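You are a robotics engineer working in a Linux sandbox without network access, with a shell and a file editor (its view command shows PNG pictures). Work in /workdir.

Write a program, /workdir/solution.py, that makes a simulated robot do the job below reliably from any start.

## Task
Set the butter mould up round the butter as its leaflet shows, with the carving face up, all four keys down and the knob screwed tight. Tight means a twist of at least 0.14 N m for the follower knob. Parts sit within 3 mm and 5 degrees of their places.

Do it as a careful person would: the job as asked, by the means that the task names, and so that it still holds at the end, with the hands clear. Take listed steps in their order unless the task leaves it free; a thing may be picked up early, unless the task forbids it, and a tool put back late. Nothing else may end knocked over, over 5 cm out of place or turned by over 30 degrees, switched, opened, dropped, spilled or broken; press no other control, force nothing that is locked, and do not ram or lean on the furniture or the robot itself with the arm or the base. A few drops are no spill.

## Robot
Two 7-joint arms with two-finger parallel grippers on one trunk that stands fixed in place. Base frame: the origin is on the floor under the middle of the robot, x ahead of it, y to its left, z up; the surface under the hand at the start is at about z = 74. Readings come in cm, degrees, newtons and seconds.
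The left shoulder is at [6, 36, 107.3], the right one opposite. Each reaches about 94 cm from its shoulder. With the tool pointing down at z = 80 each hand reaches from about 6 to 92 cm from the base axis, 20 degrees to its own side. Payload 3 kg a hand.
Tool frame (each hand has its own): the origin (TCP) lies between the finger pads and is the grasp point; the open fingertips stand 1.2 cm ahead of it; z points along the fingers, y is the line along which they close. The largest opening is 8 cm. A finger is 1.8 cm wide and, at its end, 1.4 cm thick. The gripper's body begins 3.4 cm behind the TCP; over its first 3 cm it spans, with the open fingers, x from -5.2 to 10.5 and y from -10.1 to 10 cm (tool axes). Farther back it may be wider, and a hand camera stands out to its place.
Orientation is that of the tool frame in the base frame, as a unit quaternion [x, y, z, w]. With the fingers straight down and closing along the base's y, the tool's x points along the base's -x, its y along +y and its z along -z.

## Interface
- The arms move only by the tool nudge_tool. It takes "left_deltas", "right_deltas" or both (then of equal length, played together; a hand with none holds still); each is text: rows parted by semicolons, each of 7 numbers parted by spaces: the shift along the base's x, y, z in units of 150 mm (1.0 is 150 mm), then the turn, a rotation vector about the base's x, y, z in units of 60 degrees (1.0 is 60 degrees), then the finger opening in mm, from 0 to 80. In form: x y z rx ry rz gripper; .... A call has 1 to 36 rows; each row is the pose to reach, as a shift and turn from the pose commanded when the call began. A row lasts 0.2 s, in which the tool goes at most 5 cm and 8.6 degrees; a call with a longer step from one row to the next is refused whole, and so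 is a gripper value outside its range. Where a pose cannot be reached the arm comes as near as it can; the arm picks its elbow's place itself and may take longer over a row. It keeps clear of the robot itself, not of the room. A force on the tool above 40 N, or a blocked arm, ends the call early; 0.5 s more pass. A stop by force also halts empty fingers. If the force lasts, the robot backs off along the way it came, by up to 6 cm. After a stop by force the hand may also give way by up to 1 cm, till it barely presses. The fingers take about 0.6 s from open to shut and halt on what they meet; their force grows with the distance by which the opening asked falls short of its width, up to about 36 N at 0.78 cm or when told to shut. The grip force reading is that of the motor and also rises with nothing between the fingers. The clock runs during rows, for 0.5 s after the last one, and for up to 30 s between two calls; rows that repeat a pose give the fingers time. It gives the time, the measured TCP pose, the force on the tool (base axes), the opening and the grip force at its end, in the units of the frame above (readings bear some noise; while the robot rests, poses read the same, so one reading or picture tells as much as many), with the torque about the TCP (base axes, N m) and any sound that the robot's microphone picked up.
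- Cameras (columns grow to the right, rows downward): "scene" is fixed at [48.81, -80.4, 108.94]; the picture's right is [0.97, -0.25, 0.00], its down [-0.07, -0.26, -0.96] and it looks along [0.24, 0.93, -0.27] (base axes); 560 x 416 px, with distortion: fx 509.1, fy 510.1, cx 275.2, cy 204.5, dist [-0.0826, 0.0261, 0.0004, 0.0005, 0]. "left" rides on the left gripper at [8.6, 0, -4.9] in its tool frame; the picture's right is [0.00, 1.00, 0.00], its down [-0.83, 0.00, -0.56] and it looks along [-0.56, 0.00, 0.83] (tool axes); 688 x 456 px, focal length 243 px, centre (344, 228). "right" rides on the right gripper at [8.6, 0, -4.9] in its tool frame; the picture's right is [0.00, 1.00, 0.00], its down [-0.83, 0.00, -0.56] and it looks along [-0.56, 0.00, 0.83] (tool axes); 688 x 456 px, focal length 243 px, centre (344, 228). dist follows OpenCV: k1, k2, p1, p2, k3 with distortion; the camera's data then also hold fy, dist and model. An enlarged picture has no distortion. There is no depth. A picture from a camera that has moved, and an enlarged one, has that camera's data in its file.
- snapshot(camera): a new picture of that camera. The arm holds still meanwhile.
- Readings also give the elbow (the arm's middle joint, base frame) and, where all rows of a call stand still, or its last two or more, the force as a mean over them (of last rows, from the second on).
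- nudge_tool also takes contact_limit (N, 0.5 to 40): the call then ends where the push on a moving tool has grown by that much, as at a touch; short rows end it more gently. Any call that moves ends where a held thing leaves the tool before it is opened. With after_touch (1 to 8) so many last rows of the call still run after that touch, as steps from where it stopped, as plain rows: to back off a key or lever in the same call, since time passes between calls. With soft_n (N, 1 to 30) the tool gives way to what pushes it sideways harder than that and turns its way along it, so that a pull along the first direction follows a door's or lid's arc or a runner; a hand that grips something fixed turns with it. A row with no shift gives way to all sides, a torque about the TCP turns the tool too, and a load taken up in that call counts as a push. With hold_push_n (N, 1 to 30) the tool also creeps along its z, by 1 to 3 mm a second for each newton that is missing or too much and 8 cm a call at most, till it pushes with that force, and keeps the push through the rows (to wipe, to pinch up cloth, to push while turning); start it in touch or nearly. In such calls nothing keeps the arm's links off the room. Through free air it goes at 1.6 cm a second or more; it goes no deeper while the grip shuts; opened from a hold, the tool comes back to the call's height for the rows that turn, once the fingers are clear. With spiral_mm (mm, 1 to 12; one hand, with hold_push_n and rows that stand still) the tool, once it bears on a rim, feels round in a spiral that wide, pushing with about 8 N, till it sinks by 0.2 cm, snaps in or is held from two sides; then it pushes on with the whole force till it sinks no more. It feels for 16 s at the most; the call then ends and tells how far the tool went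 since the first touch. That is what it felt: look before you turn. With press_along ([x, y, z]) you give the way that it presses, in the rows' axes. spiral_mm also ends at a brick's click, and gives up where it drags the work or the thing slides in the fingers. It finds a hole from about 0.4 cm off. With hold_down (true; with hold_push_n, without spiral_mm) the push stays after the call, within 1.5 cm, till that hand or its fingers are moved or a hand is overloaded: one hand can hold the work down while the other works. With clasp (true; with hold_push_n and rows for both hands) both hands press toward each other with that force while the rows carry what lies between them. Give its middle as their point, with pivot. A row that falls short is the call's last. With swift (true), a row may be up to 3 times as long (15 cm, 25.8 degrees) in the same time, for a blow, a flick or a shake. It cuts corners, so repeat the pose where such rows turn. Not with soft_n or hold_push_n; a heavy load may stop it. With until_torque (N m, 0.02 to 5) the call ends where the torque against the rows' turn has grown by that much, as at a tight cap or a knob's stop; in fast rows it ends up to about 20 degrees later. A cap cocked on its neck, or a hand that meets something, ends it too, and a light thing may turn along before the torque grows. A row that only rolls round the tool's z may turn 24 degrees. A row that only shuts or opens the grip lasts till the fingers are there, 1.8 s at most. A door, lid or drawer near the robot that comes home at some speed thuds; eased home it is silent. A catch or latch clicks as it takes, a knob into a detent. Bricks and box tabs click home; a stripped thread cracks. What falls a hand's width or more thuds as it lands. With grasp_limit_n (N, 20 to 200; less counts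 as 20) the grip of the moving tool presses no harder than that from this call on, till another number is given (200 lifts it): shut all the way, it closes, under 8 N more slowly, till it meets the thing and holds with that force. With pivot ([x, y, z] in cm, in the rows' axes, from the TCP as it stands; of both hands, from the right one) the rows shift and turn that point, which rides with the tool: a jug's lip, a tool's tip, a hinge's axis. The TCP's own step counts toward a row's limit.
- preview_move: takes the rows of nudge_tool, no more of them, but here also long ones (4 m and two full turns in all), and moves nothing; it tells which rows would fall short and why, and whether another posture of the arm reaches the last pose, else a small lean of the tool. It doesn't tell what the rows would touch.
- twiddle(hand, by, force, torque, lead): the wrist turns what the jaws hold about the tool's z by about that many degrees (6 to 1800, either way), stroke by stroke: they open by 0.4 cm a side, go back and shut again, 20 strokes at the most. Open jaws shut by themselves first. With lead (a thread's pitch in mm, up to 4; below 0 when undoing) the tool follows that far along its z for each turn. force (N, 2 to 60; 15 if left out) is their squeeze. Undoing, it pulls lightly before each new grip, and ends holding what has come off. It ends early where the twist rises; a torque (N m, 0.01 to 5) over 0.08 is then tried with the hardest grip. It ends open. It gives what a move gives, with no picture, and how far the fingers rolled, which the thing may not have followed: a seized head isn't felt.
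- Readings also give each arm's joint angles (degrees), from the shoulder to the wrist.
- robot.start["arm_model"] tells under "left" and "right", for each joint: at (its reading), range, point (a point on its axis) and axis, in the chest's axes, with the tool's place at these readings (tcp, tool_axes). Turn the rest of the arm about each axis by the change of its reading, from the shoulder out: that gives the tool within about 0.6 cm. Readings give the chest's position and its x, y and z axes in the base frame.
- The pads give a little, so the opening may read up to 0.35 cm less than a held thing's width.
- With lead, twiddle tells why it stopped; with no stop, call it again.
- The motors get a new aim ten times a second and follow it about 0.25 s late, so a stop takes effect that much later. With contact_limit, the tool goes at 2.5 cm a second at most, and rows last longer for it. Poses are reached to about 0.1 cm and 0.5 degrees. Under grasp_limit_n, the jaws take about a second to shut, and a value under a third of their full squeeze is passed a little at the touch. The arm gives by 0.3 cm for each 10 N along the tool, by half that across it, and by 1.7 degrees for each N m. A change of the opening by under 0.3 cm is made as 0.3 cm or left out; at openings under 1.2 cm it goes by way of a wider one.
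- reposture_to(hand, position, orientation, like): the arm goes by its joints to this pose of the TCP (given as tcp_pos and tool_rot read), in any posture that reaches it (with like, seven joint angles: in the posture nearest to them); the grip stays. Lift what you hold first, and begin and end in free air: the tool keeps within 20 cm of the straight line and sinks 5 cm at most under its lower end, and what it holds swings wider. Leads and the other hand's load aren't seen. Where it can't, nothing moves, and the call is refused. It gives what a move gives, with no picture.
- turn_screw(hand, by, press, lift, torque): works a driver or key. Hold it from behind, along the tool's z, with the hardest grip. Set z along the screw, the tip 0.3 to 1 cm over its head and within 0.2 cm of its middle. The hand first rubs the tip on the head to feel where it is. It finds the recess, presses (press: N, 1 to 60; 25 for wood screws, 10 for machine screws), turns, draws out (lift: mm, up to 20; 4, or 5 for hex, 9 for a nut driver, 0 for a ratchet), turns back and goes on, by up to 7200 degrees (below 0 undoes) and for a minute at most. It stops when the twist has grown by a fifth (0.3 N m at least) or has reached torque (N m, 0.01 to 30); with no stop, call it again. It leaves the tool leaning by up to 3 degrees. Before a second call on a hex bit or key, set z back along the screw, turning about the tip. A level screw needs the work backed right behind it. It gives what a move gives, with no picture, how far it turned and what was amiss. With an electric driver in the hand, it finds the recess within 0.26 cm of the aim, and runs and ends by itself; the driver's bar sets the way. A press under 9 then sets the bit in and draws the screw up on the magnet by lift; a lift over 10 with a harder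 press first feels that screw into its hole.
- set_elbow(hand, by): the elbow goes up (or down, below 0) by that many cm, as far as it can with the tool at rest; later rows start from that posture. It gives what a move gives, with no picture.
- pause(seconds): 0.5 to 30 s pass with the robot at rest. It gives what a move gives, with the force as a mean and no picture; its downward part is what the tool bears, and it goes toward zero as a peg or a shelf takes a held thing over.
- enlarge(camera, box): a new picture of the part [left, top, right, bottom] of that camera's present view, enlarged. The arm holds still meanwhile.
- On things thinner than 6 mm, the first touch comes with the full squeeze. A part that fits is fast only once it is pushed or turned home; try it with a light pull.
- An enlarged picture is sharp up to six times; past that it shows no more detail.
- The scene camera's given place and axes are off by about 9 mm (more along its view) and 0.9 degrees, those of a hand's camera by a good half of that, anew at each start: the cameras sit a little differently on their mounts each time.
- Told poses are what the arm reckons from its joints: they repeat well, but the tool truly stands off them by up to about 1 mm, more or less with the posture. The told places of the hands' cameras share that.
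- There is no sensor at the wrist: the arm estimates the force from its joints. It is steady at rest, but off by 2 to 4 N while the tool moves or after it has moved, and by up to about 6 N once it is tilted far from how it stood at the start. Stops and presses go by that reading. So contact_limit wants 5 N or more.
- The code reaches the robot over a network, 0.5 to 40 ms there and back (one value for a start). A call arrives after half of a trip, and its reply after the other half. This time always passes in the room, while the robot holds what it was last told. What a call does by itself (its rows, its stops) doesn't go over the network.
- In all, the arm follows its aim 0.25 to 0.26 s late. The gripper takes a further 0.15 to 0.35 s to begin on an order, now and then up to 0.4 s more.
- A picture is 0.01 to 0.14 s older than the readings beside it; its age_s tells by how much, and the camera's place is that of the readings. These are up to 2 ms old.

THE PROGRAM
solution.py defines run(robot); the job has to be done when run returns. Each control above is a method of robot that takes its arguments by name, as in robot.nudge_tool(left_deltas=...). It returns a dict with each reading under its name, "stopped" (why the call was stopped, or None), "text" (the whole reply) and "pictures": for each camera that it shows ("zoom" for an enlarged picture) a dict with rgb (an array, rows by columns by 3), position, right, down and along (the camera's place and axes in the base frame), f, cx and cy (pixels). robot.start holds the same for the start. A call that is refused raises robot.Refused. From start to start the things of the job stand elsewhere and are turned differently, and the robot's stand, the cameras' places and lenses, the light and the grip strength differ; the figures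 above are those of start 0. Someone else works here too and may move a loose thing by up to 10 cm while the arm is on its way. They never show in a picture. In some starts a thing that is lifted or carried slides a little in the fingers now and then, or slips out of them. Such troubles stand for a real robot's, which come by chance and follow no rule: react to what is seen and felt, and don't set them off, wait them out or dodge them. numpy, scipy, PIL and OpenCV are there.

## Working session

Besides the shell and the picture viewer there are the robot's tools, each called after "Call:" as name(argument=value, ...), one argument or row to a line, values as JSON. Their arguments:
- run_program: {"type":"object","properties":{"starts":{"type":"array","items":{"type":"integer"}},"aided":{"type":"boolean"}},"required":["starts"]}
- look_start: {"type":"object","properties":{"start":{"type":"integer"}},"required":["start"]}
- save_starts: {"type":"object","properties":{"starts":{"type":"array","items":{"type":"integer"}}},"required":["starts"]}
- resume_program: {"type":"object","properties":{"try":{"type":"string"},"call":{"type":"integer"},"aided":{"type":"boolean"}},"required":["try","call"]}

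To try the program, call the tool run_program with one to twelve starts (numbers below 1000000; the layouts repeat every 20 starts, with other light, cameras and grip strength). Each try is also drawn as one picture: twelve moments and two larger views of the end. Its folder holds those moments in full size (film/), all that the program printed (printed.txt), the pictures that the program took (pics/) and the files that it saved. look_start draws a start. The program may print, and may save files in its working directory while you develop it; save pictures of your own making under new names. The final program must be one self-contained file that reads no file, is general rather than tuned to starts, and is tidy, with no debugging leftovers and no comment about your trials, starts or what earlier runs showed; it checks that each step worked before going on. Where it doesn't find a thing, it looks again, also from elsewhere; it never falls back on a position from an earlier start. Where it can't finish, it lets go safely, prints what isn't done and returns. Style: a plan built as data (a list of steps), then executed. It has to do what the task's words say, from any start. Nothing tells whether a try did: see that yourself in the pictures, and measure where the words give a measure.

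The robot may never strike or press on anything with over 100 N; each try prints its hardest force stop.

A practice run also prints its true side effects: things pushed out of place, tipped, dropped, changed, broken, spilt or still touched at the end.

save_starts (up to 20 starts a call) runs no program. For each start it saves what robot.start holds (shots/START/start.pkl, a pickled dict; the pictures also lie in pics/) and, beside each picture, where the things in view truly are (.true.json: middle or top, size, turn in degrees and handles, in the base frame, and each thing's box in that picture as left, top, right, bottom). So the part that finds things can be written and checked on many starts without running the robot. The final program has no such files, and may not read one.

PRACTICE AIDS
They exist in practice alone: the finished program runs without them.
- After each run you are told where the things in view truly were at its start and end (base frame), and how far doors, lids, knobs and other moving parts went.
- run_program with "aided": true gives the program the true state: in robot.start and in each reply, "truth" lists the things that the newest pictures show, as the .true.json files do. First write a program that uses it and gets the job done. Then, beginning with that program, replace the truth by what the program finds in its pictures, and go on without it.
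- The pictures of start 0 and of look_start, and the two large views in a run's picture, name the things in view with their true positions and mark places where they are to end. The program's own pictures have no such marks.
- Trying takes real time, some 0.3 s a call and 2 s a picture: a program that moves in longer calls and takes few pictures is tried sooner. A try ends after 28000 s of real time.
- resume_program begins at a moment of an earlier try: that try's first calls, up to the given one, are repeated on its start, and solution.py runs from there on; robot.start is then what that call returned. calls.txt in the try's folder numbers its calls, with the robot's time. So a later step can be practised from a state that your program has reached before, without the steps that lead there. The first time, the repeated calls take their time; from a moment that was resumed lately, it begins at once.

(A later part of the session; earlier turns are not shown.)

View /workdir/v/show.png

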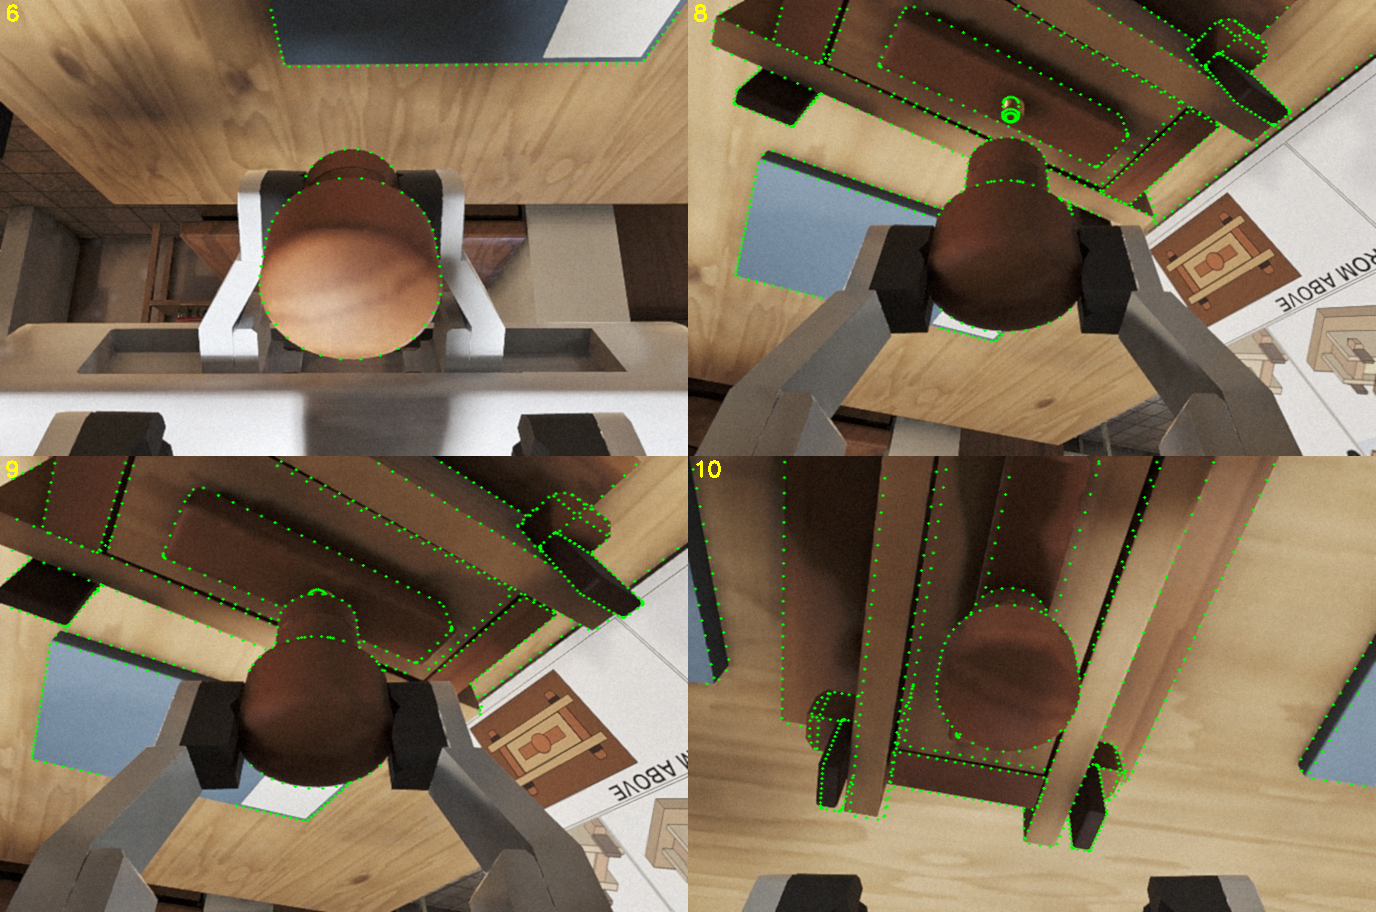

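```bash
cd /workdir; wc -l src/*.py dev/*; cat dev/mk.sh
```

```text
   216 src/a_geom.py
   147 src/b_parts.py
   325 src/c_vision.py
   181 src/d_arm.py
   167 src/e_grasp.py
   180 src/f_bench.py
   294 src/g_job.py
    18 src/h_run.py
    42 dev/base.py
    29 dev/dims.py
    32 dev/e1.py
    25 dev/e2.py
    66 dev/e3.py
    15 dev/feas.py
    85 dev/hooks.py
    10 dev/lay.py
     4 dev/lg.sh
    15 dev/m1.py
    68 dev/m2.py
    33 dev/m3.py
    11 dev/m4.py
     5 dev/mk.sh
    14 dev/q.py
    25 dev/resume.py
    15 dev/show.py
    17 dev/t1.py
    12 dev/t2.py
    60 dev/vt.py
    17 dev/x0.py
    15 dev/x1.py
    38 dev/x2.py
    26 dev/x3.py
  2207 total
#!/bin/bash
# usage: dev/mk.sh 'a-d' extra.py...   builds solution.py
cd /workdir; r=$1; shift
cat src/[$r]_*.py "$@" > solution.py
python3 -m py_compile solution.py && wc -l solution.py
```

```bash
cd /workdir; cat src/a_geom.py src/b_parts.py
```

```text
"""Sets up the butter mould: ends, print plate, butter, sides, keys, follower, knob.

Lengths are in cm and angles in degrees unless a name says otherwise. A pose is a 4x4 matrix.
"""
import itertools

import cv2
import numpy as np
from scipy.ndimage import maximum_filter
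from scipy.spatial import ConvexHull
from scipy.spatial.transform import Rotation

X, Y, Z = np.eye(3)
TABLE = 74.0


# ---------------------------------------------------------------- poses

def rot(axis, degrees):
    return Rotation.from_rotvec(np.radians(degrees) * np.asarray(axis, float)).as_matrix()


def rotvec(R):
    """Rotation vector in degrees."""
    return Rotation.from_matrix(R).as_rotvec(degrees=True)


def pose(p=(0, 0, 0), R=np.eye(3)):
    T = np.eye(4)
    T[:3, :3], T[:3, 3] = R, p
    return T


def flat(x, y, z, yaw=0.0):
    return pose((x, y, z), rot(Z, yaw))


def inv(T):
    return pose(-T[:3, :3].T @ T[:3, 3], T[:3, :3].T)


def apply(T, points):
    return np.asarray(points, float) @ T[:3, :3].T + T[:3, 3]


def shifted(T, by):
    return pose(T[:3, 3] + by, T[:3, :3])


def moved(T, step):
    """T shifted by step[:3] and turned about its own origin by step[3:], in base axes."""
    return pose(T[:3, 3] + step[:3], rot(step[3:], 1.0) @ T[:3, :3])


def step_between(A, B):
    return np.r_[B[:3, 3] - A[:3, 3], rotvec(B[:3, :3] @ A[:3, :3].T)]


def yaw_of(T):
    return np.degrees(np.arctan2(T[1, 0], T[0, 0]))


def tilt_of(T):
    return np.degrees(np.arccos(np.clip(T[2, 2], -1, 1)))


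def unit(v):
    v = np.asarray(v, float)
    return v / np.maximum(np.linalg.norm(v, axis=-1, keepdims=True), 1e-12)


def size(v):
    return float(np.linalg.norm(v))


# ---------------------------------------------------------------- shapes

class Solid:
    """A convex piece, given by points on its hull."""

    def __init__(self, points):
        self.hull = ConvexHull(np.asarray(points, float))
        self.corners = self.hull.points[self.hull.vertices]
        _, first = np.unique(self.hull.equations.round(4) + 0.0, axis=0, return_index=True)
        self.planes = self.hull.equations[first]
        self.centre = (self.corners.min(0) + self.corners.max(0)) / 2
        self.radius = np.linalg.norm(self.corners - self.centre, axis=1).max()

    def distance(self, points):
        """Signed distance; a little too small off edges and corners."""
        return (points @ self.planes[:, :3].T + self.planes[:, 3]).max(-1)

    def edges(self):
        hull = self.hull
        for i, others in enumerate(hull.neighbors):
            for k, j in enumerate(others):
                n1, n2 = hull.equations[i, :3], hull.equations[j, :3]
                if i < j and n1 @ n2 < 0.9999:
                    a, b = hull.points[np.delete(hull.simplices[i], k)]
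                    yield a, b, n1, n2

    def hides(self, eye, points, margin):
        """Which of the points lie behind this piece, grown by the margin, as seen from the eye."""
        rays = points - eye
        reach = np.linalg.norm(rays, axis=1)
        rays = rays / reach[:, None]
        off = self.centre - eye
        near = np.flatnonzero(off @ off - (rays @ off) ** 2 < (self.radius + 2 * margin) ** 2)
        slope = rays[near] @ self.planes[:, :3].T
        slope[np.abs(slope) < 1e-9] = 1e-9
        t = (margin - self.planes[:, :3] @ eye - self.planes[:, 3]) / slope
        enter = np.where(slope < 0, t, 0).max(1)
        leave = np.minimum(np.where(slope > 0, t, 1e9).min(1), reach[near])
        hidden = np.zeros(len(points), bool)
        hidden[near] = leave - enter > 0.06
        return hidden


def span(v):
    return (-v, v) if np.isscalar(v) else v


def corners(x, y, z):
    """Corners of a box; a single number stands for the span from minus to plus it."""
    return np.array(list(itertools.product(span(x), span(y), span(z))), float)


def box(x, y, z):
    return Solid(corners(x, y, z))


def rounded_box(x, y, z, radius):
    inner = corners(*[(span(v)[0] + radius, span(v)[1] - radius) for v in (x, y, z)])
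    ball = unit([d for d in itertools.product((0, 0.58, 1), repeat=3) if max(d) == 1])
    return Solid([c + radius * np.sign(c - inner.mean(0)) * d for c in inner for d in ball])


def circle(radius, z, n=24):
    a = np.arange(n) * 2 * np.pi / n
    return np.c_[radius * np.cos(a), radius * np.sin(a), np.full(n, z)]


def lathe(*profile):
    return Solid(np.vstack([circle(r, z) for r, z in profile]))


class Shape:
    """Convex pieces, and points along the edges that a picture of them can show."""

    def __init__(self, solids, spacing, marks=()):
        self.solids = solids
        self.corners = np.vstack([s.corners for s in solids])
        self.centre = (self.corners.min(0) + self.corners.max(0)) / 2
        self.radius = np.linalg.norm(self.corners - self.centre, axis=1).max()
        self.inner = np.vstack([(s.corners + s.centre) / 2 for s in solids])
        rows = []
        edges = [e for s in solids for e in s.edges()]
        for a, b, n1, n2 in edges:
            rows += [np.r_[p, unit(b - a), n1, n2, w] for p, w in self._along(a, b, spacing)]
        rows = np.array(rows)
        rows = rows[self._on_crease(rows[:, :3], rows[:, 3:6]) | (np.sum(rows[:, 6:9] * rows[:, 9:12], 1) > 0.82)]
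        for loop, normal in marks:
            for a, b in zip(loop, np.roll(loop, -1, 0)):
                rows = np.vstack([rows] + [np.r_[p, unit(b - a), normal, -normal, w] for p, w in self._along(a, b, spacing)])
        rows = rows[np.sort(np.unique(rows[:, :3].round(3) + 0.0, axis=0, return_index=True)[1])]
        self.points, self.tangents, self.n1, self.n2 = rows[:, :12].reshape(-1, 4, 3).transpose(1, 0, 2)
        self.weights = rows[:, 12]
        self.smooth = np.sum(self.n1 * self.n2, 1) > 0.82

    @staticmethod
    def _along(a, b, spacing):
        n = max(1, round(size(b - a) / spacing))
        return [(a + (b - a) * (k + 0.5) / n, min(1.0, size(b - a) / n / spacing)) for k in range(n)]

    def _on_crease(self, points, tangents):
        """False where two pieces join flush, so that no edge shows."""
        u = unit(np.cross(tangents, [0.31, 0.53, 0.79]))
        v = np.cross(tangents, u)
        ring = circle(0.01, 0, 48)
        probes = points[:, None] + ring[:, :1] * u[:, None] + ring[:, 1:2] * v[:, None]
        share = (self.distance(probes) < 1e-6).mean(1)
        return (np.abs(share - 0.5) > 0.05) & (share < 0.95)

    def distance(self, points):
        return np.min([s.distance(points) for s in self.solids], axis=0)

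    def hides(self, eye, points, margin=0.0):
        return np.any([s.hides(eye, points, margin) for s in self.solids], axis=0)

    def outline(self, eye):
        """Indices of the edge points that the eye sees, were nothing else in the way."""
        rays = self.points - eye
        rim = np.sum(rays * self.n1, 1) * np.sum(rays * self.n2, 1) < 0
        index = np.flatnonzero(rim | ~self.smooth)
        return index[~self.hides(eye, self.points[index])]


def clearance(these, those, enough=3.0):
    """The gap between two lists of (shape, pose), up to enough; below zero where they overlap."""
    gap = enough
    for (a, A), (b, B) in itertools.product(these, those):
        if size(apply(A, a.centre) - apply(B, b.centre)) - a.radius - b.radius < gap:
            for first, second, T in ((a, b, inv(B) @ A), (b, a, inv(A) @ B)):
                points = apply(T, first.points)
                points = points[np.linalg.norm(points - second.centre, axis=1) < second.radius + gap]
                gap = min(gap, second.distance(points).min(initial=gap))
    return gap


def lowest(these):
    return min(apply(T, shape.corners)[:, 2].min() for shape, T in these)


def resting(shape, R, spot):
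    """The pose of a shape so turned that has its middle over the spot and its lowest point level with it."""
    return pose(spot - np.r_[(R @ shape.centre)[:2], (shape.corners @ R[2]).min()], R)


# ---------------------------------------------------------------- the parts
# Each has its origin in the middle of its foot and its x along the mould's length.

def sole_shape():
    solids = [box(12, 9.2, (0, 1.8)), box(6.98, 3.01, (1.8, 2.5))]
    for s in (-1, 1):
        solids += [box(12, (3.01 * s, 9.2 * s), (1.8, 2.8)), box((8.82 * s, 12 * s), 3.01, (1.8, 2.8))]
    return Shape(solids, 0.6)


def end_shape():
    solids = [Solid(np.vstack([corners(0.9, 3.0, (0.2, 7.4)), corners(0.7, 2.8, (0, 0.2))]))]
    z = (4.4, 6.2)
    for s in (-1, 1):
        solids += [box(0.9, (3.0 * s, 4.47 * s), z), box((0.42 * s, 0.9 * s), (4.47, 5.31), z),
                   box((0.42 * s, 0.9 * s), (-4.47, -5.31), z),
                   Solid(np.vstack([corners(0.9, (5.31 * s, 6.2 * s), z), corners(0.6, (6.2 * s, 6.6 * s), (4.7, 5.9))]))]
    return Shape(solids, 0.35)


def side_shape():
    z = (3.3, 5.3)
    solids = [box(10.8, 0.7, (0, z[0])), box(10.8, 0.7, (z[1], 6.4)), box(6.9, 0.7, z)]
    solids += [box((8.9 * s, 10.8 * s), 0.7, z) for s in (-1, 1)]
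    return Shape(solids, 0.5)


def key_shape():
    shaft = Solid(np.vstack([corners(0.4, 0.4, (0.25, 2.8)), corners(0.2, 0.2, (0, 0.25))]))
    return Shape([shaft, rounded_box(1.1, 0.4, (2.8, 5.6), 0.12)], 0.25)


def plate_shape():
    def leaf(stalk, tip, width):
        a, b = np.r_[stalk, 1.15], np.r_[tip, 1.15]
        aside = width * unit(np.cross(Z, b - a))
        sides = ((0, 0), (0.3, 0.9), (0.62, 0.95), (1, 0), (0.62, -0.95), (0.3, -0.9))
        return np.array([a + (b - a) * u + aside * v for u, v in sides]), Z

    marks = [leaf(0.35 * d, 2.1 * d, 0.4) for d in circle(1, 0, 8)[:, :2]]
    marks += [leaf((s * x, 0), (s * (x + 1.05), t * 1.03), 0.31)
              for x in (2.45, 3.33, 4.2, 5.08) for s in (-1, 1) for t in (-1, 1)]
    return Shape([box(6.89, 2.9, (0, 1.11))], 0.5, marks)


def butter_shape():
    return Shape([rounded_box(6.5, 2.7, (0, 4.2), 0.4)], 0.5)


def follower_shape():
    stud = lathe((0.3, 2.4), (0.3, 3.2), (0.2, 3.3))
    ridge_foot = corners(5.0, 1.1, (1.06, 1.06))[[0, 2, 6, 4]]
    return Shape([box(6.85, 2.9, (0, 1.05)), rounded_box(5.0, 1.1, (0.8, 2.4), 0.15), stud], 0.5, [(ridge_foot, Z)])


def knob_shape():
    foot = lathe((1.1, 0), (1.2, 0.1), (1.2, 1.0), (1.02, 1.6))
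    head = lathe((1.02, 1.6), (1.72, 2.3), (1.8, 2.5), (1.78, 3.7), (1.6, 4.05), (1.25, 4.25), (0.5, 4.4))
    return Shape([foot, head], 0.3, [(circle(0.48, 0, 12), -Z)])


def leaflet_shape():
    return Shape([Solid(np.vstack([corners(21, (0, 0.3), (0, 0.05)), corners(21, (13.4, 13.7), (26.45, 26.5))]))], 1.0)


UPRIGHT = np.eye(3)


class Kind:
    """What a sort of thing is like: its shape, the hue that sets it off, and how it may lie."""

    def __init__(self, shape, hue, contrast, patch=None, rests=(), headings=180):
        self.shape, self.hue, self.contrast = shape, hue, contrast
        self.patch = shape.corners if patch is None else patch
        self.rests = [(UPRIGHT, headings)] + list(rests)


KINDS = {
    "sole": Kind(sole_shape(), "red", 0.08),
    "rack": Kind(Shape([box(12.5, 14.5, (0, 1.8))], 0.8), "blue", 0.3),
    "board": Kind(Shape([box(9, 14.5, (0, 1.2))], 0.8), "blue", 0.3),
    "leaflet": Kind(leaflet_shape(), "white", 0.2, corners(21, (0, 4), (0, 8)), headings=360),
    "end": Kind(end_shape(), "red", 0.15, corners(0.9, 3, (0, 7.4)), [(rot(Y, 90), 360)]),
    "side": Kind(side_shape(), "red", np.inf, rests=[(rot(X, 90), 360)]),
    "key": Kind(key_shape(), "dark", 0.6, corners(1.1, 0.4, (2.8, 5.6)), [(rot(X, 90), 360)]),
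    "plate": Kind(plate_shape(), "dark", 0.25, corners(6, 1, 1.15 + np.array([0, 0.01]))),
    "butter": Kind(butter_shape(), "yellow", 0.2),
    "follower": Kind(follower_shape(), "red", 0.12, corners(5, 1.1, (1.05, 2.4))),
    "knob": Kind(knob_shape(), "red", 0.15, rests=[(rot(X, 85), 360), (rot(X, 180), 1)], headings=1),
}

FITTINGS = ("sole", "rack", "board", "leaflet")

# Where the parts stand in their rack, and where they belong on the sole.
RACK_SLOTS = {"end": [flat(x, -5.5, 0.8) for x in (-3, -9)],
              "side": [flat(0, y, 0.8) for y in (6.5, 12)],
              "key": [flat(x, y, 0.4) for y in (-5, 0) for x in (9.5, 3.5)]}
PLACES = {"end": [flat(x, 0, 1.8) for x in (-7.9, 7.9)],
          "plate": [flat(0, 0, 2.5)],
          "butter": [flat(0, 0, 3.7)],
          "side": [flat(0, y, 2.8) for y in (-3.72, 3.72)],
          "key": [flat(x, y, 5.2) for x in (-7.9, 7.9) for y in (-4.89, 4.89)],
          "follower": [flat(0, 0, 7.9)],
          "knob": [flat(0, 0, 10.3)]}


class Thing:
    def __init__(self, kind, T):
        self.kind, self.shape, self.T = kind, KINDS[kind].shape, T
        self.riders = []

    def move_to(self, T):
        """The riders, which are the parts that sit in this thing, go along."""
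        for rider in self.riders:
            rider.T = T @ inv(self.T) @ rider.T
        self.T = T

    @property
    def p(self):
        return self.T[:3, 3]

    @property
    def centre(self):
        return apply(self.T, self.shape.centre)


def bodies(things):
    return [(t.shape, t.T) for t in things]


# ---------------------------------------------------------------- the gripper, in its tool frame

FINGER = Shape([Solid(np.vstack([corners(0.9, (0, 1.5), (-0.7, 0.9)), corners(0.6, (0, 1.5), (0.9, 1.2))])),
                Solid(np.vstack([corners(0.9, (0.9, 1.5), (-0.8, -0.7)), corners(1.1, (1.6, 2.7), (-3.0, -2.5))])),
                box(1.1, (0.2, 2.7), (-3.5, -2.9))], 0.5)
PALM = Shape([box(2.4, 10.2, (-12, -3.4)), box((-5.2, -2.4), 1.8, (-8.8, -4.8)), lathe((5, -26), (5, -10.5))], 0.8)
CAMERA = Shape([Solid([(x, y, z) for y in (-1.5, 1.5) for x, z in ((9.6, -4.2), (11.5, -7.2), (7.2, -5.8), (3, -11))])], 0.8)


def fingers(tool, gap):
    return [(FINGER, tool @ pose((0, s * gap / 2, 0), rot(Z, 90 - 90 * s))) for s in (1, -1)]


def gripper(tool, gap):
    return fingers(tool, gap) + [(PALM, tool), (CAMERA, tool)]
```

```bash
cd /workdir; cat src/c_vision.py src/d_arm.py
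```

```text
# ---------------------------------------------------------------- seeing

COARSE, FINE = (0.8, 0.5, 0.25, 0.1, 0.05), (0.3, 0.15, 0.08, 0.05)
GAMMA = 2.2


class Mount:
    """How a hand's camera truly sits, as a correction to its told pose (in the camera's axes)."""

    def __init__(self):
        self.error = np.zeros(6)


class View:
    """One picture of a hand's camera; the blockers are the robot's own parts that may be in it."""

    def __init__(self, picture, mount, blockers):
        axes = Rotation.from_matrix(np.array([picture[k] for k in ("right", "down", "along")]).T).as_matrix()
        self.told = pose(picture["position"], axes)
        self.f, self.middle = picture["f"], np.array([picture["cx"], picture["cy"]]) - 0.5
        self.rgb = np.asarray(picture["rgb"])[..., :3]
        self.smooth = cv2.GaussianBlur(self.rgb.astype(np.float32), (0, 0), 0.8)
        self.mount, self.blockers = mount, blockers
        self.error = np.zeros(6)

    @property
    def T(self):
        return self.told @ moved(np.eye(4), self.mount.error + self.error)

    @property
    def eye(self):
        return self.T[:3, 3]

    def project(self, points):
        q = apply(inv(self.T), points)
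        return q[..., :2] / np.maximum(q[..., 2:], 0.1) * self.f + self.middle

    def shows(self, points, others=(), margin=4):
        """Which points are in the picture and behind neither the fingers nor the other things."""
        pixels = self.project(points)
        seen = np.all((pixels > margin) & (pixels < np.array(self.rgb.shape[1::-1]) - 1 - margin), axis=1)
        for blockers, grown in ((bodies(others), 0.0), (self.blockers, 0.15)):
            for shape, T in blockers:
                seen[seen] = ~shape.hides(apply(inv(T), self.eye), apply(inv(T), points[seen]), grown)
        return seen

    def edge_points(self, thing, others=()):
        index = thing.shape.outline(apply(inv(thing.T), self.eye))
        return index[self.shows(apply(thing.T, thing.shape.points[index]), [t for t in others if t is not thing])]

    def across(self, points, tangents):
        """Pixels of edge points, and the unit normals of their edges in the picture."""
        pixels = self.project(points)
        along = unit(self.project(points + 0.01 * tangents) - pixels)
        return pixels, along[..., ::-1] * [-1, 1]

    def edge_strength(self, pixels, normals, reach):
        """Offsets along the normals, how much of an edge lies at each (0 to 1), and how steeply the light changes there."""
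        offsets = np.arange(-reach - 1, reach + 1.01, 0.5)
        line = pixels[:, None] + offsets[:, None] * normals[:, None]
        colours = 0
        for aside in (-2.0, 0.0, 2.0):
            at = (line + aside * (normals[:, ::-1] * [1, -1])[:, None]).astype(np.float32)
            colours = colours + cv2.remap(self.smooth, at[..., 0], at[..., 1], cv2.INTER_LINEAR,
                                          borderMode=cv2.BORDER_REPLICATE) / 3
        level = cv2.blur(colours, (13, 1))[:, 1:-1] + 12
        strength = np.linalg.norm(contrast((colours[:, 2:] - colours[:, :-2]) / level), axis=-1)
        return offsets[1:-1], strength, strength * level.mean(-1) * (colours[:, 1:-1].mean(-1) + 1) ** (GAMMA - 1)


def contrast(change):
    """Relative changes of red, green and blue as one of brightness and two of hue, which count more."""
    return change @ np.array([[0.4, 2.0, 0.0], [0.4, -2.0, -1.0], [0.2, 0.0, 1.0]], np.float32)


def match_edges(view, thing, index, tolerance):
    """For each edge point the likeliest edge of the picture: its pixel, normal and weight."""
    points = apply(thing.T, thing.shape.points[index])
    pixels, normals = view.across(points, thing.shape.tangents[index] @ thing.T[:3, :3].T)
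    scale = view.f / np.linalg.norm(points - view.eye, axis=1)
    sigma = np.maximum(tolerance * scale, 1.2)
    offsets, strength, steepness = view.edge_strength(pixels, normals, min(40, np.ceil(2.5 * sigma.max())))
    before, here, after = strength[:, :-2], strength[:, 1:-1], strength[:, 2:]
    merit = (here >= before) * (here > after) * here ** 2 / (here ** 2 + 0.05 ** 2) * here ** 0.25
    merit = merit * np.exp(-0.5 * (offsets[1:-1] / sigma[:, None]) ** 2)
    k = (np.arange(len(index)), merit.argmax(1))
    a, b, c = [np.log(steepness[k[0], k[1] + i] + 1e-9) for i in range(3)]
    offset = offsets[1:-1][k[1]] + np.clip(0.25 * (a - c) / np.minimum(a - 2 * b + c, -1e-9), -1, 1)
    weight = here[k] ** 2 / (here[k] ** 2 + 0.04 ** 2) * (merit[k] > 0.01)
    return pixels + offset[:, None] * normals, normals, weight * thing.shape.weights[index], sigma


class Prior:
    """What is known of a thing's pose before a fit: its spread along and about the given axes."""

    def __init__(self, T, shift, turn, axes=np.eye(3)):
        self.T = T
        frame = np.kron(np.eye(2), axes)
        self.information = frame @ np.diag(np.r_[np.broadcast_to(shift, 3), np.broadcast_to(turn, 3)] ** -2.0) @ frame.T


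def on_table(thing, spread):
    """The prior of a thing that lies flat on the table."""
    return Prior(flat(*thing.p[:2], TABLE, yaw_of(thing.T)), (spread, spread, 0.08), (0.15, 0.15, 8 * spread))


def seated(thing):
    """The prior of a part that stands in its seat, with a little play."""
    return Prior(thing.T, (0.1, 0.1, 0.003), (0.03, 0.03, 0.5))


def fit(views, priors, others=(), tolerances=FINE, calibrate=False):
    """Moves the things (the keys of priors, with their riders) until their edges lie on those of the pictures.

    With several views each may shift by the arm's error; with calibrate the cameras' mounts are fitted too.
    Returns for each thing and rider how many of its visible edge points were found, and their number.
    """
    carriers = {t: carrier for carrier in priors for t in [carrier] + carrier.riders}
    scene = list(carriers) + [t for t in others if t not in carriers]
    spreads = {v: np.repeat([0.04, 0.06], 3) for v in views if len(views) > 1}
    spreads.update({v.mount: np.repeat([0.5, 0.6], 3) for v in views if calibrate})
    slot = {x: slice(6 * i, 6 * i + 6) for i, x in enumerate(list(priors) + list(spreads))}
    for stage, tolerance in enumerate(tolerances):
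        if stage % 2 == 0:
            visible = {(v, t): v.edge_points(t, scene) for v in views for t in carriers}
        for _ in range(2):
            matches = [(v, t, i) + match_edges(v, t, i, tolerance) for (v, t), i in visible.items() if len(i)]
            for _ in range(3):
                support = fit_step(matches, carriers, priors, spreads, slot)
    return support


def fit_step(matches, carriers, priors, spreads, slot):
    H, g = np.zeros((6 * len(slot),) * 2), np.zeros(6 * len(slot))
    support = {t: np.zeros(2) for t in carriers}
    for view, thing, index, pixels, normals, weight, sigma in matches:
        T = view.T
        points = apply(thing.T, thing.shape.points[index])
        q = apply(inv(T), points)
        miss = np.sum((pixels - view.project(points)) * normals, 1)
        pull = np.c_[normals, -np.sum(normals * q[:, :2], 1) / q[:, 2]] * view.f / q[:, 2:]
        push = pull @ T[:3, :3].T
        J = np.zeros((len(index), len(g)))
        J[:, slot[carriers[thing]]] = np.c_[push, np.radians(np.cross(points - carriers[thing].p, push))]
        for x in (view, view.mount):
            if x in slot:
                J[:, slot[x]] = -np.c_[pull, np.radians(np.cross(q, pull))]
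        w = weight / (1 + (miss / (0.6 * sigma)) ** 2) ** 2 / np.maximum(sigma, 1.5) ** 2
        H += J.T @ (J * w[:, None])
        g += J.T @ (w * miss)
        support[thing] += np.sum(weight * (np.abs(miss) < 0.9 * sigma)), thing.shape.weights[index].sum()
    for thing, prior in priors.items():
        H[slot[thing], slot[thing]] += prior.information
        g[slot[thing]] += prior.information @ step_between(thing.T, prior.T)
    for x, spread in spreads.items():
        H[slot[x], slot[x]] += np.diag(spread ** -2.0)
        g[slot[x]] -= x.error / spread ** 2
    step = np.linalg.solve(H, g)
    for thing in priors:
        thing.move_to(moved(thing.T, step[slot[thing]]))
    for x in spreads:
        x.error = x.error + step[slot[x]]
    return support


def share_found(*supports):
    """The share of the visible edges that were found; too few of them count against it."""
    hits, count = np.sum(supports, axis=0)
    return hits / max(count, 20.0)


def hue_of(rgb, name):
    r, g, b = np.moveaxis(np.log(rgb + 4), -1, 0)
    return {"red": r - g - 0.6 * (g - b), "yellow": g - b - 1.6 * np.maximum(r - g, 0), "dark": -g,
            "blue": np.clip(b - r, -0.3, 0.2), "white": -np.clip(np.abs(r - b), 0.1, 0.5)}[name]


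def onto_level(points, eye, z):
    """Where the rays from the eye through the points meet the level z."""
    return eye + (points - eye) * ((z - eye[2]) / np.minimum(points[..., 2:] - eye[2], -0.1))


def patch_probes(kind, T, eye):
    """Points that the eye sees within the thing's coloured patch, and points just around it."""
    patch = apply(T, KINDS[kind].patch)
    ring = onto_level(patch, eye, patch[:, 2].mean())
    ring = ring[ConvexHull(ring[:, :2], qhull_options="QJ").vertices]
    ring = np.vstack([ring, ring[:1]])
    run = np.r_[0, np.cumsum(np.linalg.norm(np.diff(ring, axis=0), axis=1))]
    ring = np.array([np.interp(np.linspace(0, run[-1], 16, endpoint=False), run, c) for c in ring.T]).T
    outward = unit(np.cross(np.roll(ring, -1, 0) - np.roll(ring, 1, 0), Z))
    return ring + (ring.mean(0) - ring) * np.tile([0.3, 0.6], 8)[:, None], ring + 0.8 * outward


def hue_merit(view, thing):
    """From -1 to 1: how well the thing's hue stands out from what lies around it."""
    kind, levels = KINDS[thing.kind], []
    for points in patch_probes(thing.kind, thing.T, view.eye):
        u, v = view.project(points[view.shows(points)]).round().astype(int).T
        if len(u) < 4:
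            return 0.0
        levels.append(hue_of(view.smooth[v, u], kind.hue).mean())
    return float(np.clip((levels[0] - levels[1]) / kind.contrast, -1, 1))


class Overhead:
    """A view redrawn as a map of a part of the table, in which a shape can be slid about."""

    CELL, STRIDE, MARGIN, DIRECTIONS = 0.2, 0.4, 16.0, 12

    def __init__(self, view, middle, reach, known):
        self.view, self.eye, self.middle = view, view.eye, np.r_[middle[:2], TABLE]
        self.shifts = [np.arange(-r, r + 0.01, self.STRIDE) for r in reach]
        self.half = np.add(reach, self.MARGIN)
        xs, ys = [np.arange(-half, half, self.CELL) for half in self.half]
        grid = self.middle + xs[:, None, None] * X + ys[None, :, None] * Y
        pixels = view.project(grid).astype(np.float32)
        detail = max(0.8, 0.4 * self.CELL * view.f / size(self.middle - self.eye))
        picture = cv2.GaussianBlur(view.rgb.astype(np.float32), (0, 0), detail)
        self.rgb = cv2.remap(picture, pixels[..., 0], pixels[..., 1], cv2.INTER_LINEAR, borderMode=cv2.BORDER_REPLICATE)
        coarse = grid[::3, ::3]
        seen = view.shows(coarse.reshape(-1, 3)).reshape(coarse.shape[:2])
        self.seen = seen.repeat(3, 0).repeat(3, 1)[:len(xs), :len(ys)]
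        level = cv2.blur(self.rgb, (5, 5)) + 12
        dx, dy = [contrast(np.gradient(self.rgb, axis=k) / level) for k in (0, 1)]
        angles = np.arange(self.DIRECTIONS) * np.pi / self.DIRECTIONS
        change = np.array([np.linalg.norm(dx * float(np.cos(a)) + dy * float(np.sin(a)), axis=-1) for a in angles])
        change = np.maximum(change - 1.5 * np.roll(change, self.DIRECTIONS // 2, 0), 0)
        edges = np.array([cv2.blur(cv2.dilate(c / (c + 0.05), np.ones((3, 3))), (3, 3)) for c in change])
        self.edges = np.where(self.seen & ~self.explained(known), edges, 0.2).astype(np.float32)

    def cells(self, points, k, shifts):
        """The map's rows (k = 0) or columns in which the points show, for each of their shifts along that axis."""
        scale = (TABLE - self.eye[2]) / np.minimum(points[:, 2:] - self.eye[2], -0.1)
        at = self.eye[k] + (points[:, k:k + 1] + shifts - self.eye[k]) * scale - self.middle[k] + self.half[k]
        return np.clip(at / self.CELL + 0.5, 0, self.seen.shape[k] - 1).astype(int)

    def directions(self, points, tangents):
        along = onto_level(points + 0.01 * tangents, self.eye, 0) - onto_level(points, self.eye, 0)
        return np.round(np.arctan2(along[:, 0], -along[:, 1]) * self.DIRECTIONS / np.pi).astype(int) % self.DIRECTIONS

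    def explained(self, known):
        """For each direction, the cells that hold an edge of a known thing."""
        taken = np.zeros((self.DIRECTIONS,) + self.seen.shape, bool)
        for thing in known:
            index = self.view.edge_points(thing, known)
            points = apply(thing.T, thing.shape.points[index])
            direction = self.directions(points, thing.shape.tangents[index] @ thing.T[:3, :3].T)
            taken[direction, self.cells(points, 0, 0)[:, 0], self.cells(points, 1, 0)[:, 0]] = True
        return maximum_filter(taken, (3, 5, 5), mode=("wrap", "nearest", "nearest"))

    def gather(self, maps, which, points):
        """The mean of the maps at the points, for every shift of the points."""
        rows, columns = [self.cells(points, k, self.shifts[k]) for k in (0, 1)]
        return sum(maps[w][a][:, b] for w, a, b in zip(which, rows, columns)) / len(points)

    def candidates(self, name, rests):
        """Yields a score and a pose for the best places of that kind of thing, lying on the table."""
        kind, shape = KINDS[name], KINDS[name].shape
        hue = hue_of(self.rgb, kind.hue)
        hue = np.where(self.seen, hue, np.median(hue))[None]
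        for rest, headings in rests:
            poses, best, which = [], -np.inf, 0
            for yaw in np.arange(0, headings, np.clip(45 / shape.radius, 3, 15)):
                R = rot(Z, yaw) @ rest
                T = resting(shape, R, self.middle)
                index = shape.outline(apply(inv(T), self.eye))
                share = np.cumsum(shape.weights[index] * np.where(apply(T, shape.points[index])[:, 2] < TABLE + 10, 1, 0.01))
                index = index[np.searchsorted(share, np.linspace(0, share[-1], 70, endpoint=False))]
                points = apply(T, shape.points[index])
                inside, around = [self.gather(hue, [0] * 16, p) for p in patch_probes(name, T, self.eye)]
                score = self.gather(self.edges, self.directions(points, shape.tangents[index] @ R.T), points)
                score += 0.25 * np.clip((inside - around) / kind.contrast, -1, 1)
                best, which = np.maximum(score, best), np.where(score > best, len(poses), which)
                poses.append(T)
            for i, j in np.argwhere(best == maximum_filter(best, 5)):
                yield best[i, j], shifted(poses[which[i, j]], (self.shifts[0][i], self.shifts[1][j], 0))


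def raised_onto(thing, eye, others):
    """The pose of a thing on the table, moved toward the eye until it lies on whatever stands there."""
    shifts = np.arange(10, -0.1, -0.2)[:, None] * (eye - thing.centre) / (eye[2] - thing.centre[2])
    feet = np.r_[thing.centre[:2], TABLE - 0.01] + shifts
    inside = np.any([feet[:, 2] < TABLE] + [t.shape.distance(apply(inv(t.T), feet)) < 0 for t in others], axis=0)
    return shifted(thing.T, shifts[inside.argmax()])


def settle(views, thing, others):
    """Fits a roughly placed thing; returns how sure it is that it lies there (about 0 to 1)."""
    prior = on_table(thing, 1.5) if thing.kind in FITTINGS else Prior(thing.T, (1.5, 1.5, 0.8), (8, 8, 15))
    share = share_found(*fit(views, {thing: prior}, others, COARSE).values())
    hue = np.mean([hue_merit(v, thing) for v in views]) if np.isfinite(KINDS[thing.kind].contrast) else 0.7
    inner = apply(thing.T, thing.shape.inner)
    clash = np.any([inner[:, 2] < TABLE] + [t.shape.distance(apply(inv(t.T), inner)) < 0 for t in others if t is not thing], axis=0)
    return 0.75 * share + 0.25 * hue - 0.5 * max(0.0, clash.mean() - 0.3)


def refine(views, thing, others):
    """Like settle, but where the fit stays poor it begins again from a little aside."""
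    start, results = thing.T, []
    toward_eye = unit(views[0].eye - thing.centre)
    for aside in [0 * X] + [s * 0.8 * d for d in (X, Y, toward_eye, 2 * toward_eye) for s in (-1, 1)]:
        thing.move_to(shifted(start, aside))
        results.append((settle(views, thing, others), thing.T))
        if results[-1][0] > 0.82:
            break
    sureness, T = max(results, key=lambda result: result[0])
    thing.move_to(T)
    return sureness


def search(view, name, middle, reach, others, rests=None, tries=8):
    """The likeliest things of that kind within reach (along x and y) of the middle, each with how sure it is."""
    found = Overhead(view, middle, reach, others).candidates(name, rests or KINDS[name].rests)
    results, twins = [], [t for t in others if t.kind == name]
    for _, T in sorted(found, key=lambda candidate: -candidate[0])[:tries]:
        thing = Thing(name, T)
        if name not in FITTINGS:
            thing.T = raised_onto(thing, view.eye, others)
        sureness = settle([view], thing, others)
        if all(size(thing.centre - t.centre) > 1 for t in twins):
            results.append((sureness, thing))
    return sorted(results, key=lambda result: -result[0])


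# ---------------------------------------------------------------- the arms

DOWN = np.diag([-1.0, 1.0, -1.0])
LENS = pose((8.6, 0, -4.9), rot(Y, -34.22) @ rot(Z, 90))
UPPER_ARM, FOREARM, FOREARM_DROOP, WRIST_BACK, WRIST_ASIDE = 32.66, 39.28, 12.1, 20.7, 8.8
SOFT_N_PER_CM = 13.0
ROW_UNITS = np.repeat([15.0, 60.0], 3)


class Trouble(Exception):
    """Something did not go as planned."""


def square_to(v, axis):
    return unit(v - (v @ axis) * axis)


def lean_and_yaw(T):
    """The tool's orientation as a yaw of the downward tool and then a lean (a rotation vector)."""
    lean = unit(np.cross(-Z, T[:3, 2])) * np.degrees(np.arccos(np.clip(-T[2, 2], -1, 1)))
    return lean, yaw_of(rot(lean, -1.0) @ T[:3, :3] @ DOWN)


def tool_at(p, yaw=0.0, lean=(0, 0, 0)):
    return pose(p, rot(lean, 1.0) @ rot(Z, yaw) @ DOWN)


def backed(T, by):
    return shifted(T, -by * T[:3, 2])


class Hand:
    def __init__(self, robot, name, readings):
        self.robot, self.name, self.readings = robot, name, readings
        self.side = 1 if name == "left" else -1
        chest = pose(readings["chest position"], np.transpose(readings["chest axes"]))
        self.shoulder = apply(chest, readings["arm_model"][name]["point"][0])
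        self.reading_error = np.zeros(6)
        self.aim, self.opening = self.tool, min(self.gap, 8.0)
        self.mount = Mount()
        self.held, self.hold, self.width = None, None, 0.0

    @property
    def tool(self):
        R = Rotation.from_quat(self.readings[self.name + "_tool_rot"]).as_matrix()
        return moved(pose(self.readings[self.name + "_tcp_pos"], R), self.reading_error)

    @property
    def gap(self):
        return self.readings[self.name + "_finger_gap"]

    @property
    def force(self):
        return np.array(self.readings[self.name + "_ft_force"])

    def bodies(self, T):
        return gripper(T, self.opening) + ([(self.held.shape, T @ self.hold)] if self.held else [])

    def posture(self, T):
        """With the elbow up: the wrist's distance from the shoulder, and the angles of the last three joints."""
        z = T[:3, 2]
        flange = T[:3, 3] - WRIST_BACK * z - self.shoulder
        back = square_to(-flange, z)
        for _ in range(3):
            wrist = flange + WRIST_ASIDE * back
            stretch = size(wrist)
            dip = np.arccos(min(1.0, (FOREARM ** 2 + stretch ** 2 - UPPER_ARM ** 2) / (2 * FOREARM * stretch)))
            dip += np.radians(FOREARM_DROOP)
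            forearm = np.cos(dip) * wrist / stretch - np.sin(dip) * square_to(Z, wrist / stretch)
            back = square_to(-forearm, z)
        twist = self.side * np.degrees(np.arctan2(back @ T[:3, 1], back @ T[:3, 0]))
        roll, bend = np.degrees(np.arccos(np.clip([square_to(z, forearm) @ square_to(-Z, forearm), forearm @ z], -1, 1)))
        return stretch, roll, bend, (twist + 225) % 360 - 225

    def reaches(self, T, spare=0.0):
        stretch, roll, bend, twist = self.posture(T)
        return 30 < stretch < 71.2 - spare and roll < min(70 + bend / 2, 3 * bend) and 15 < bend < 150 and -188 < twist < 98

    def take_in(self, reply):
        self.readings.update(reply)
        if self.held:
            self.held.move_to(self.tool @ self.hold)
        return reply

    def follow(self, poses, **options):
        """Goes through the poses, one a row; returns why it was stopped, or None."""
        while poses:
            count = 1
            while count < min(len(poses), 36) and size(step_between(self.aim, poses[count])[3:]) < 170:
                count += 1
            rows = [np.r_[step_between(self.aim, T) / ROW_UNITS, 10 * self.opening] for T in poses[:count]]
            text = "; ".join(" ".join(f"{v:.5f}" for v in row) for row in rows)
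            stopped = self.take_in(self.robot.nudge_tool(**{self.name + "_deltas": text}, **options))["stopped"]
            self.aim = self.tool if stopped else poses[count - 1]
            if stopped:
                return stopped
            poses = poses[count:]
        return None

    def route(self, stations, pace):
        return [T for A, B in zip((self.aim,) + stations, stations) for T in self.way(A, B, pace)]

    def way(self, A, B, pace=4.0):
        """Poses from A to B along a straight line, turning the way that the last joint allows."""
        (lean_a, yaw_a), (lean_b, yaw_b) = lean_and_yaw(A), lean_and_yaw(B)
        twist = self.side * (self.posture(B)[3] - self.posture(A)[3])
        turn = yaw_b - yaw_a + 360 * round((twist - yaw_b + yaw_a) / 360)
        count = int(max(size(B[:3, 3] - A[:3, 3]) / pace, (abs(turn) + size(lean_b - lean_a)) / min(8.0, 5 * pace))) + 1
        return [tool_at(A[:3, 3] + u * (B[:3, 3] - A[:3, 3]), yaw_a + u * turn, lean_a + u * (lean_b - lean_a))
                for u in np.arange(1, count + 1) / count]

    def feel(self, *stations, limit=8.0, pace=0.5):
        """Goes slowly by way of the stations and stops at a touch; returns whether it was stopped."""
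        return self.follow(self.route(stations, pace), contact_limit=limit) is not None

    def go(self, *stations, pace=4.0):
        """Goes through free air by way of the stations."""
        for _ in range(3):
            stopped = self.follow(self.route(stations, pace))
            if stopped:
                raise Trouble(f"the {self.name} hand {stopped}")
            miss = step_between(self.tool, stations[-1])
            if size(miss[:3]) < 0.2 and size(miss[3:]) < 1.0:
                return
            self.aim, stations = self.tool, stations[-1:]
        raise Trouble(f"the {self.name} hand did not get where it was sent")

    def grip(self, opening, **options):
        self.opening = float(np.clip(opening, 0, 8))
        self.follow([self.aim], **options)

    def open_if_empty(self):
        if not self.held:
            self.opening = 8.0

    def grip_gently(self, width, force):
        """Shuts step by step on something soft until it is held with about that force."""
        opening = width - 0.12
        while opening > width - 2.0:
            self.grip(opening)
            lack = force - self.readings[self.name + "_grip_force"]
            if lack < 1.0:
                return
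            if lack < 0.3 * SOFT_N_PER_CM:
                self.grip(opening + 0.35)
            opening -= min(0.3, lack / SOFT_N_PER_CM)

    def window(self, points):
        """The part of the camera's picture that holds the points; None where that is nearly all of it."""
        wide = self.robot.start["pictures"][self.name]
        q = apply(inv(self.tool @ LENS), points)
        pixels = q[:, :2] / np.maximum(q[:, 2:], 0.1) * wide["f"] + [wide["cx"], wide["cy"]]
        frame = np.array(np.shape(wide["rgb"])[1::-1])
        low, high = np.clip(pixels.min(0) - 20, 0, frame), np.clip(pixels.max(0) + 20, 0, frame)
        share = max(0.25, ((high - low) / frame).max())
        corner = np.clip((low + high - share * frame) / 2, 0, (1 - share) * frame)
        return [int(v) for v in np.r_[corner, corner + share * frame]] if share < 0.8 else None

    def view(self, other, points=None):
        """A picture of this hand's camera, enlarged round the points if any are given.

        From then on the tool's pose is reckoned as the camera's is, so that it agrees with what is seen.
        """
        window = points is not None and self.window(points)
        if window:
            picture = self.robot.enlarge(camera=self.name, box=window)["pictures"]["zoom"]
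        else:
            picture = self.robot.snapshot(camera=self.name)["pictures"][self.name]
        view = View(picture, self.mount, fingers(self.tool, self.gap) + gripper(other.tool, other.gap))
        self.aim = view.told @ inv(LENS)
        self.reading_error += step_between(self.tool, self.aim)
        self.take_in({})
        return view


def viewpoint(target, distance, heading, slant=22.0):
    """The tool pose whose camera sees the target clear of the fingers, its line of sight slanting toward the heading."""
    R = rot(Z, heading) @ rot(Y, -slant) @ rot(Z, 90) @ rot(X, 180)
    return pose(target - distance * R[:, 2], R @ rot(X, -12)) @ inv(LENS)
```

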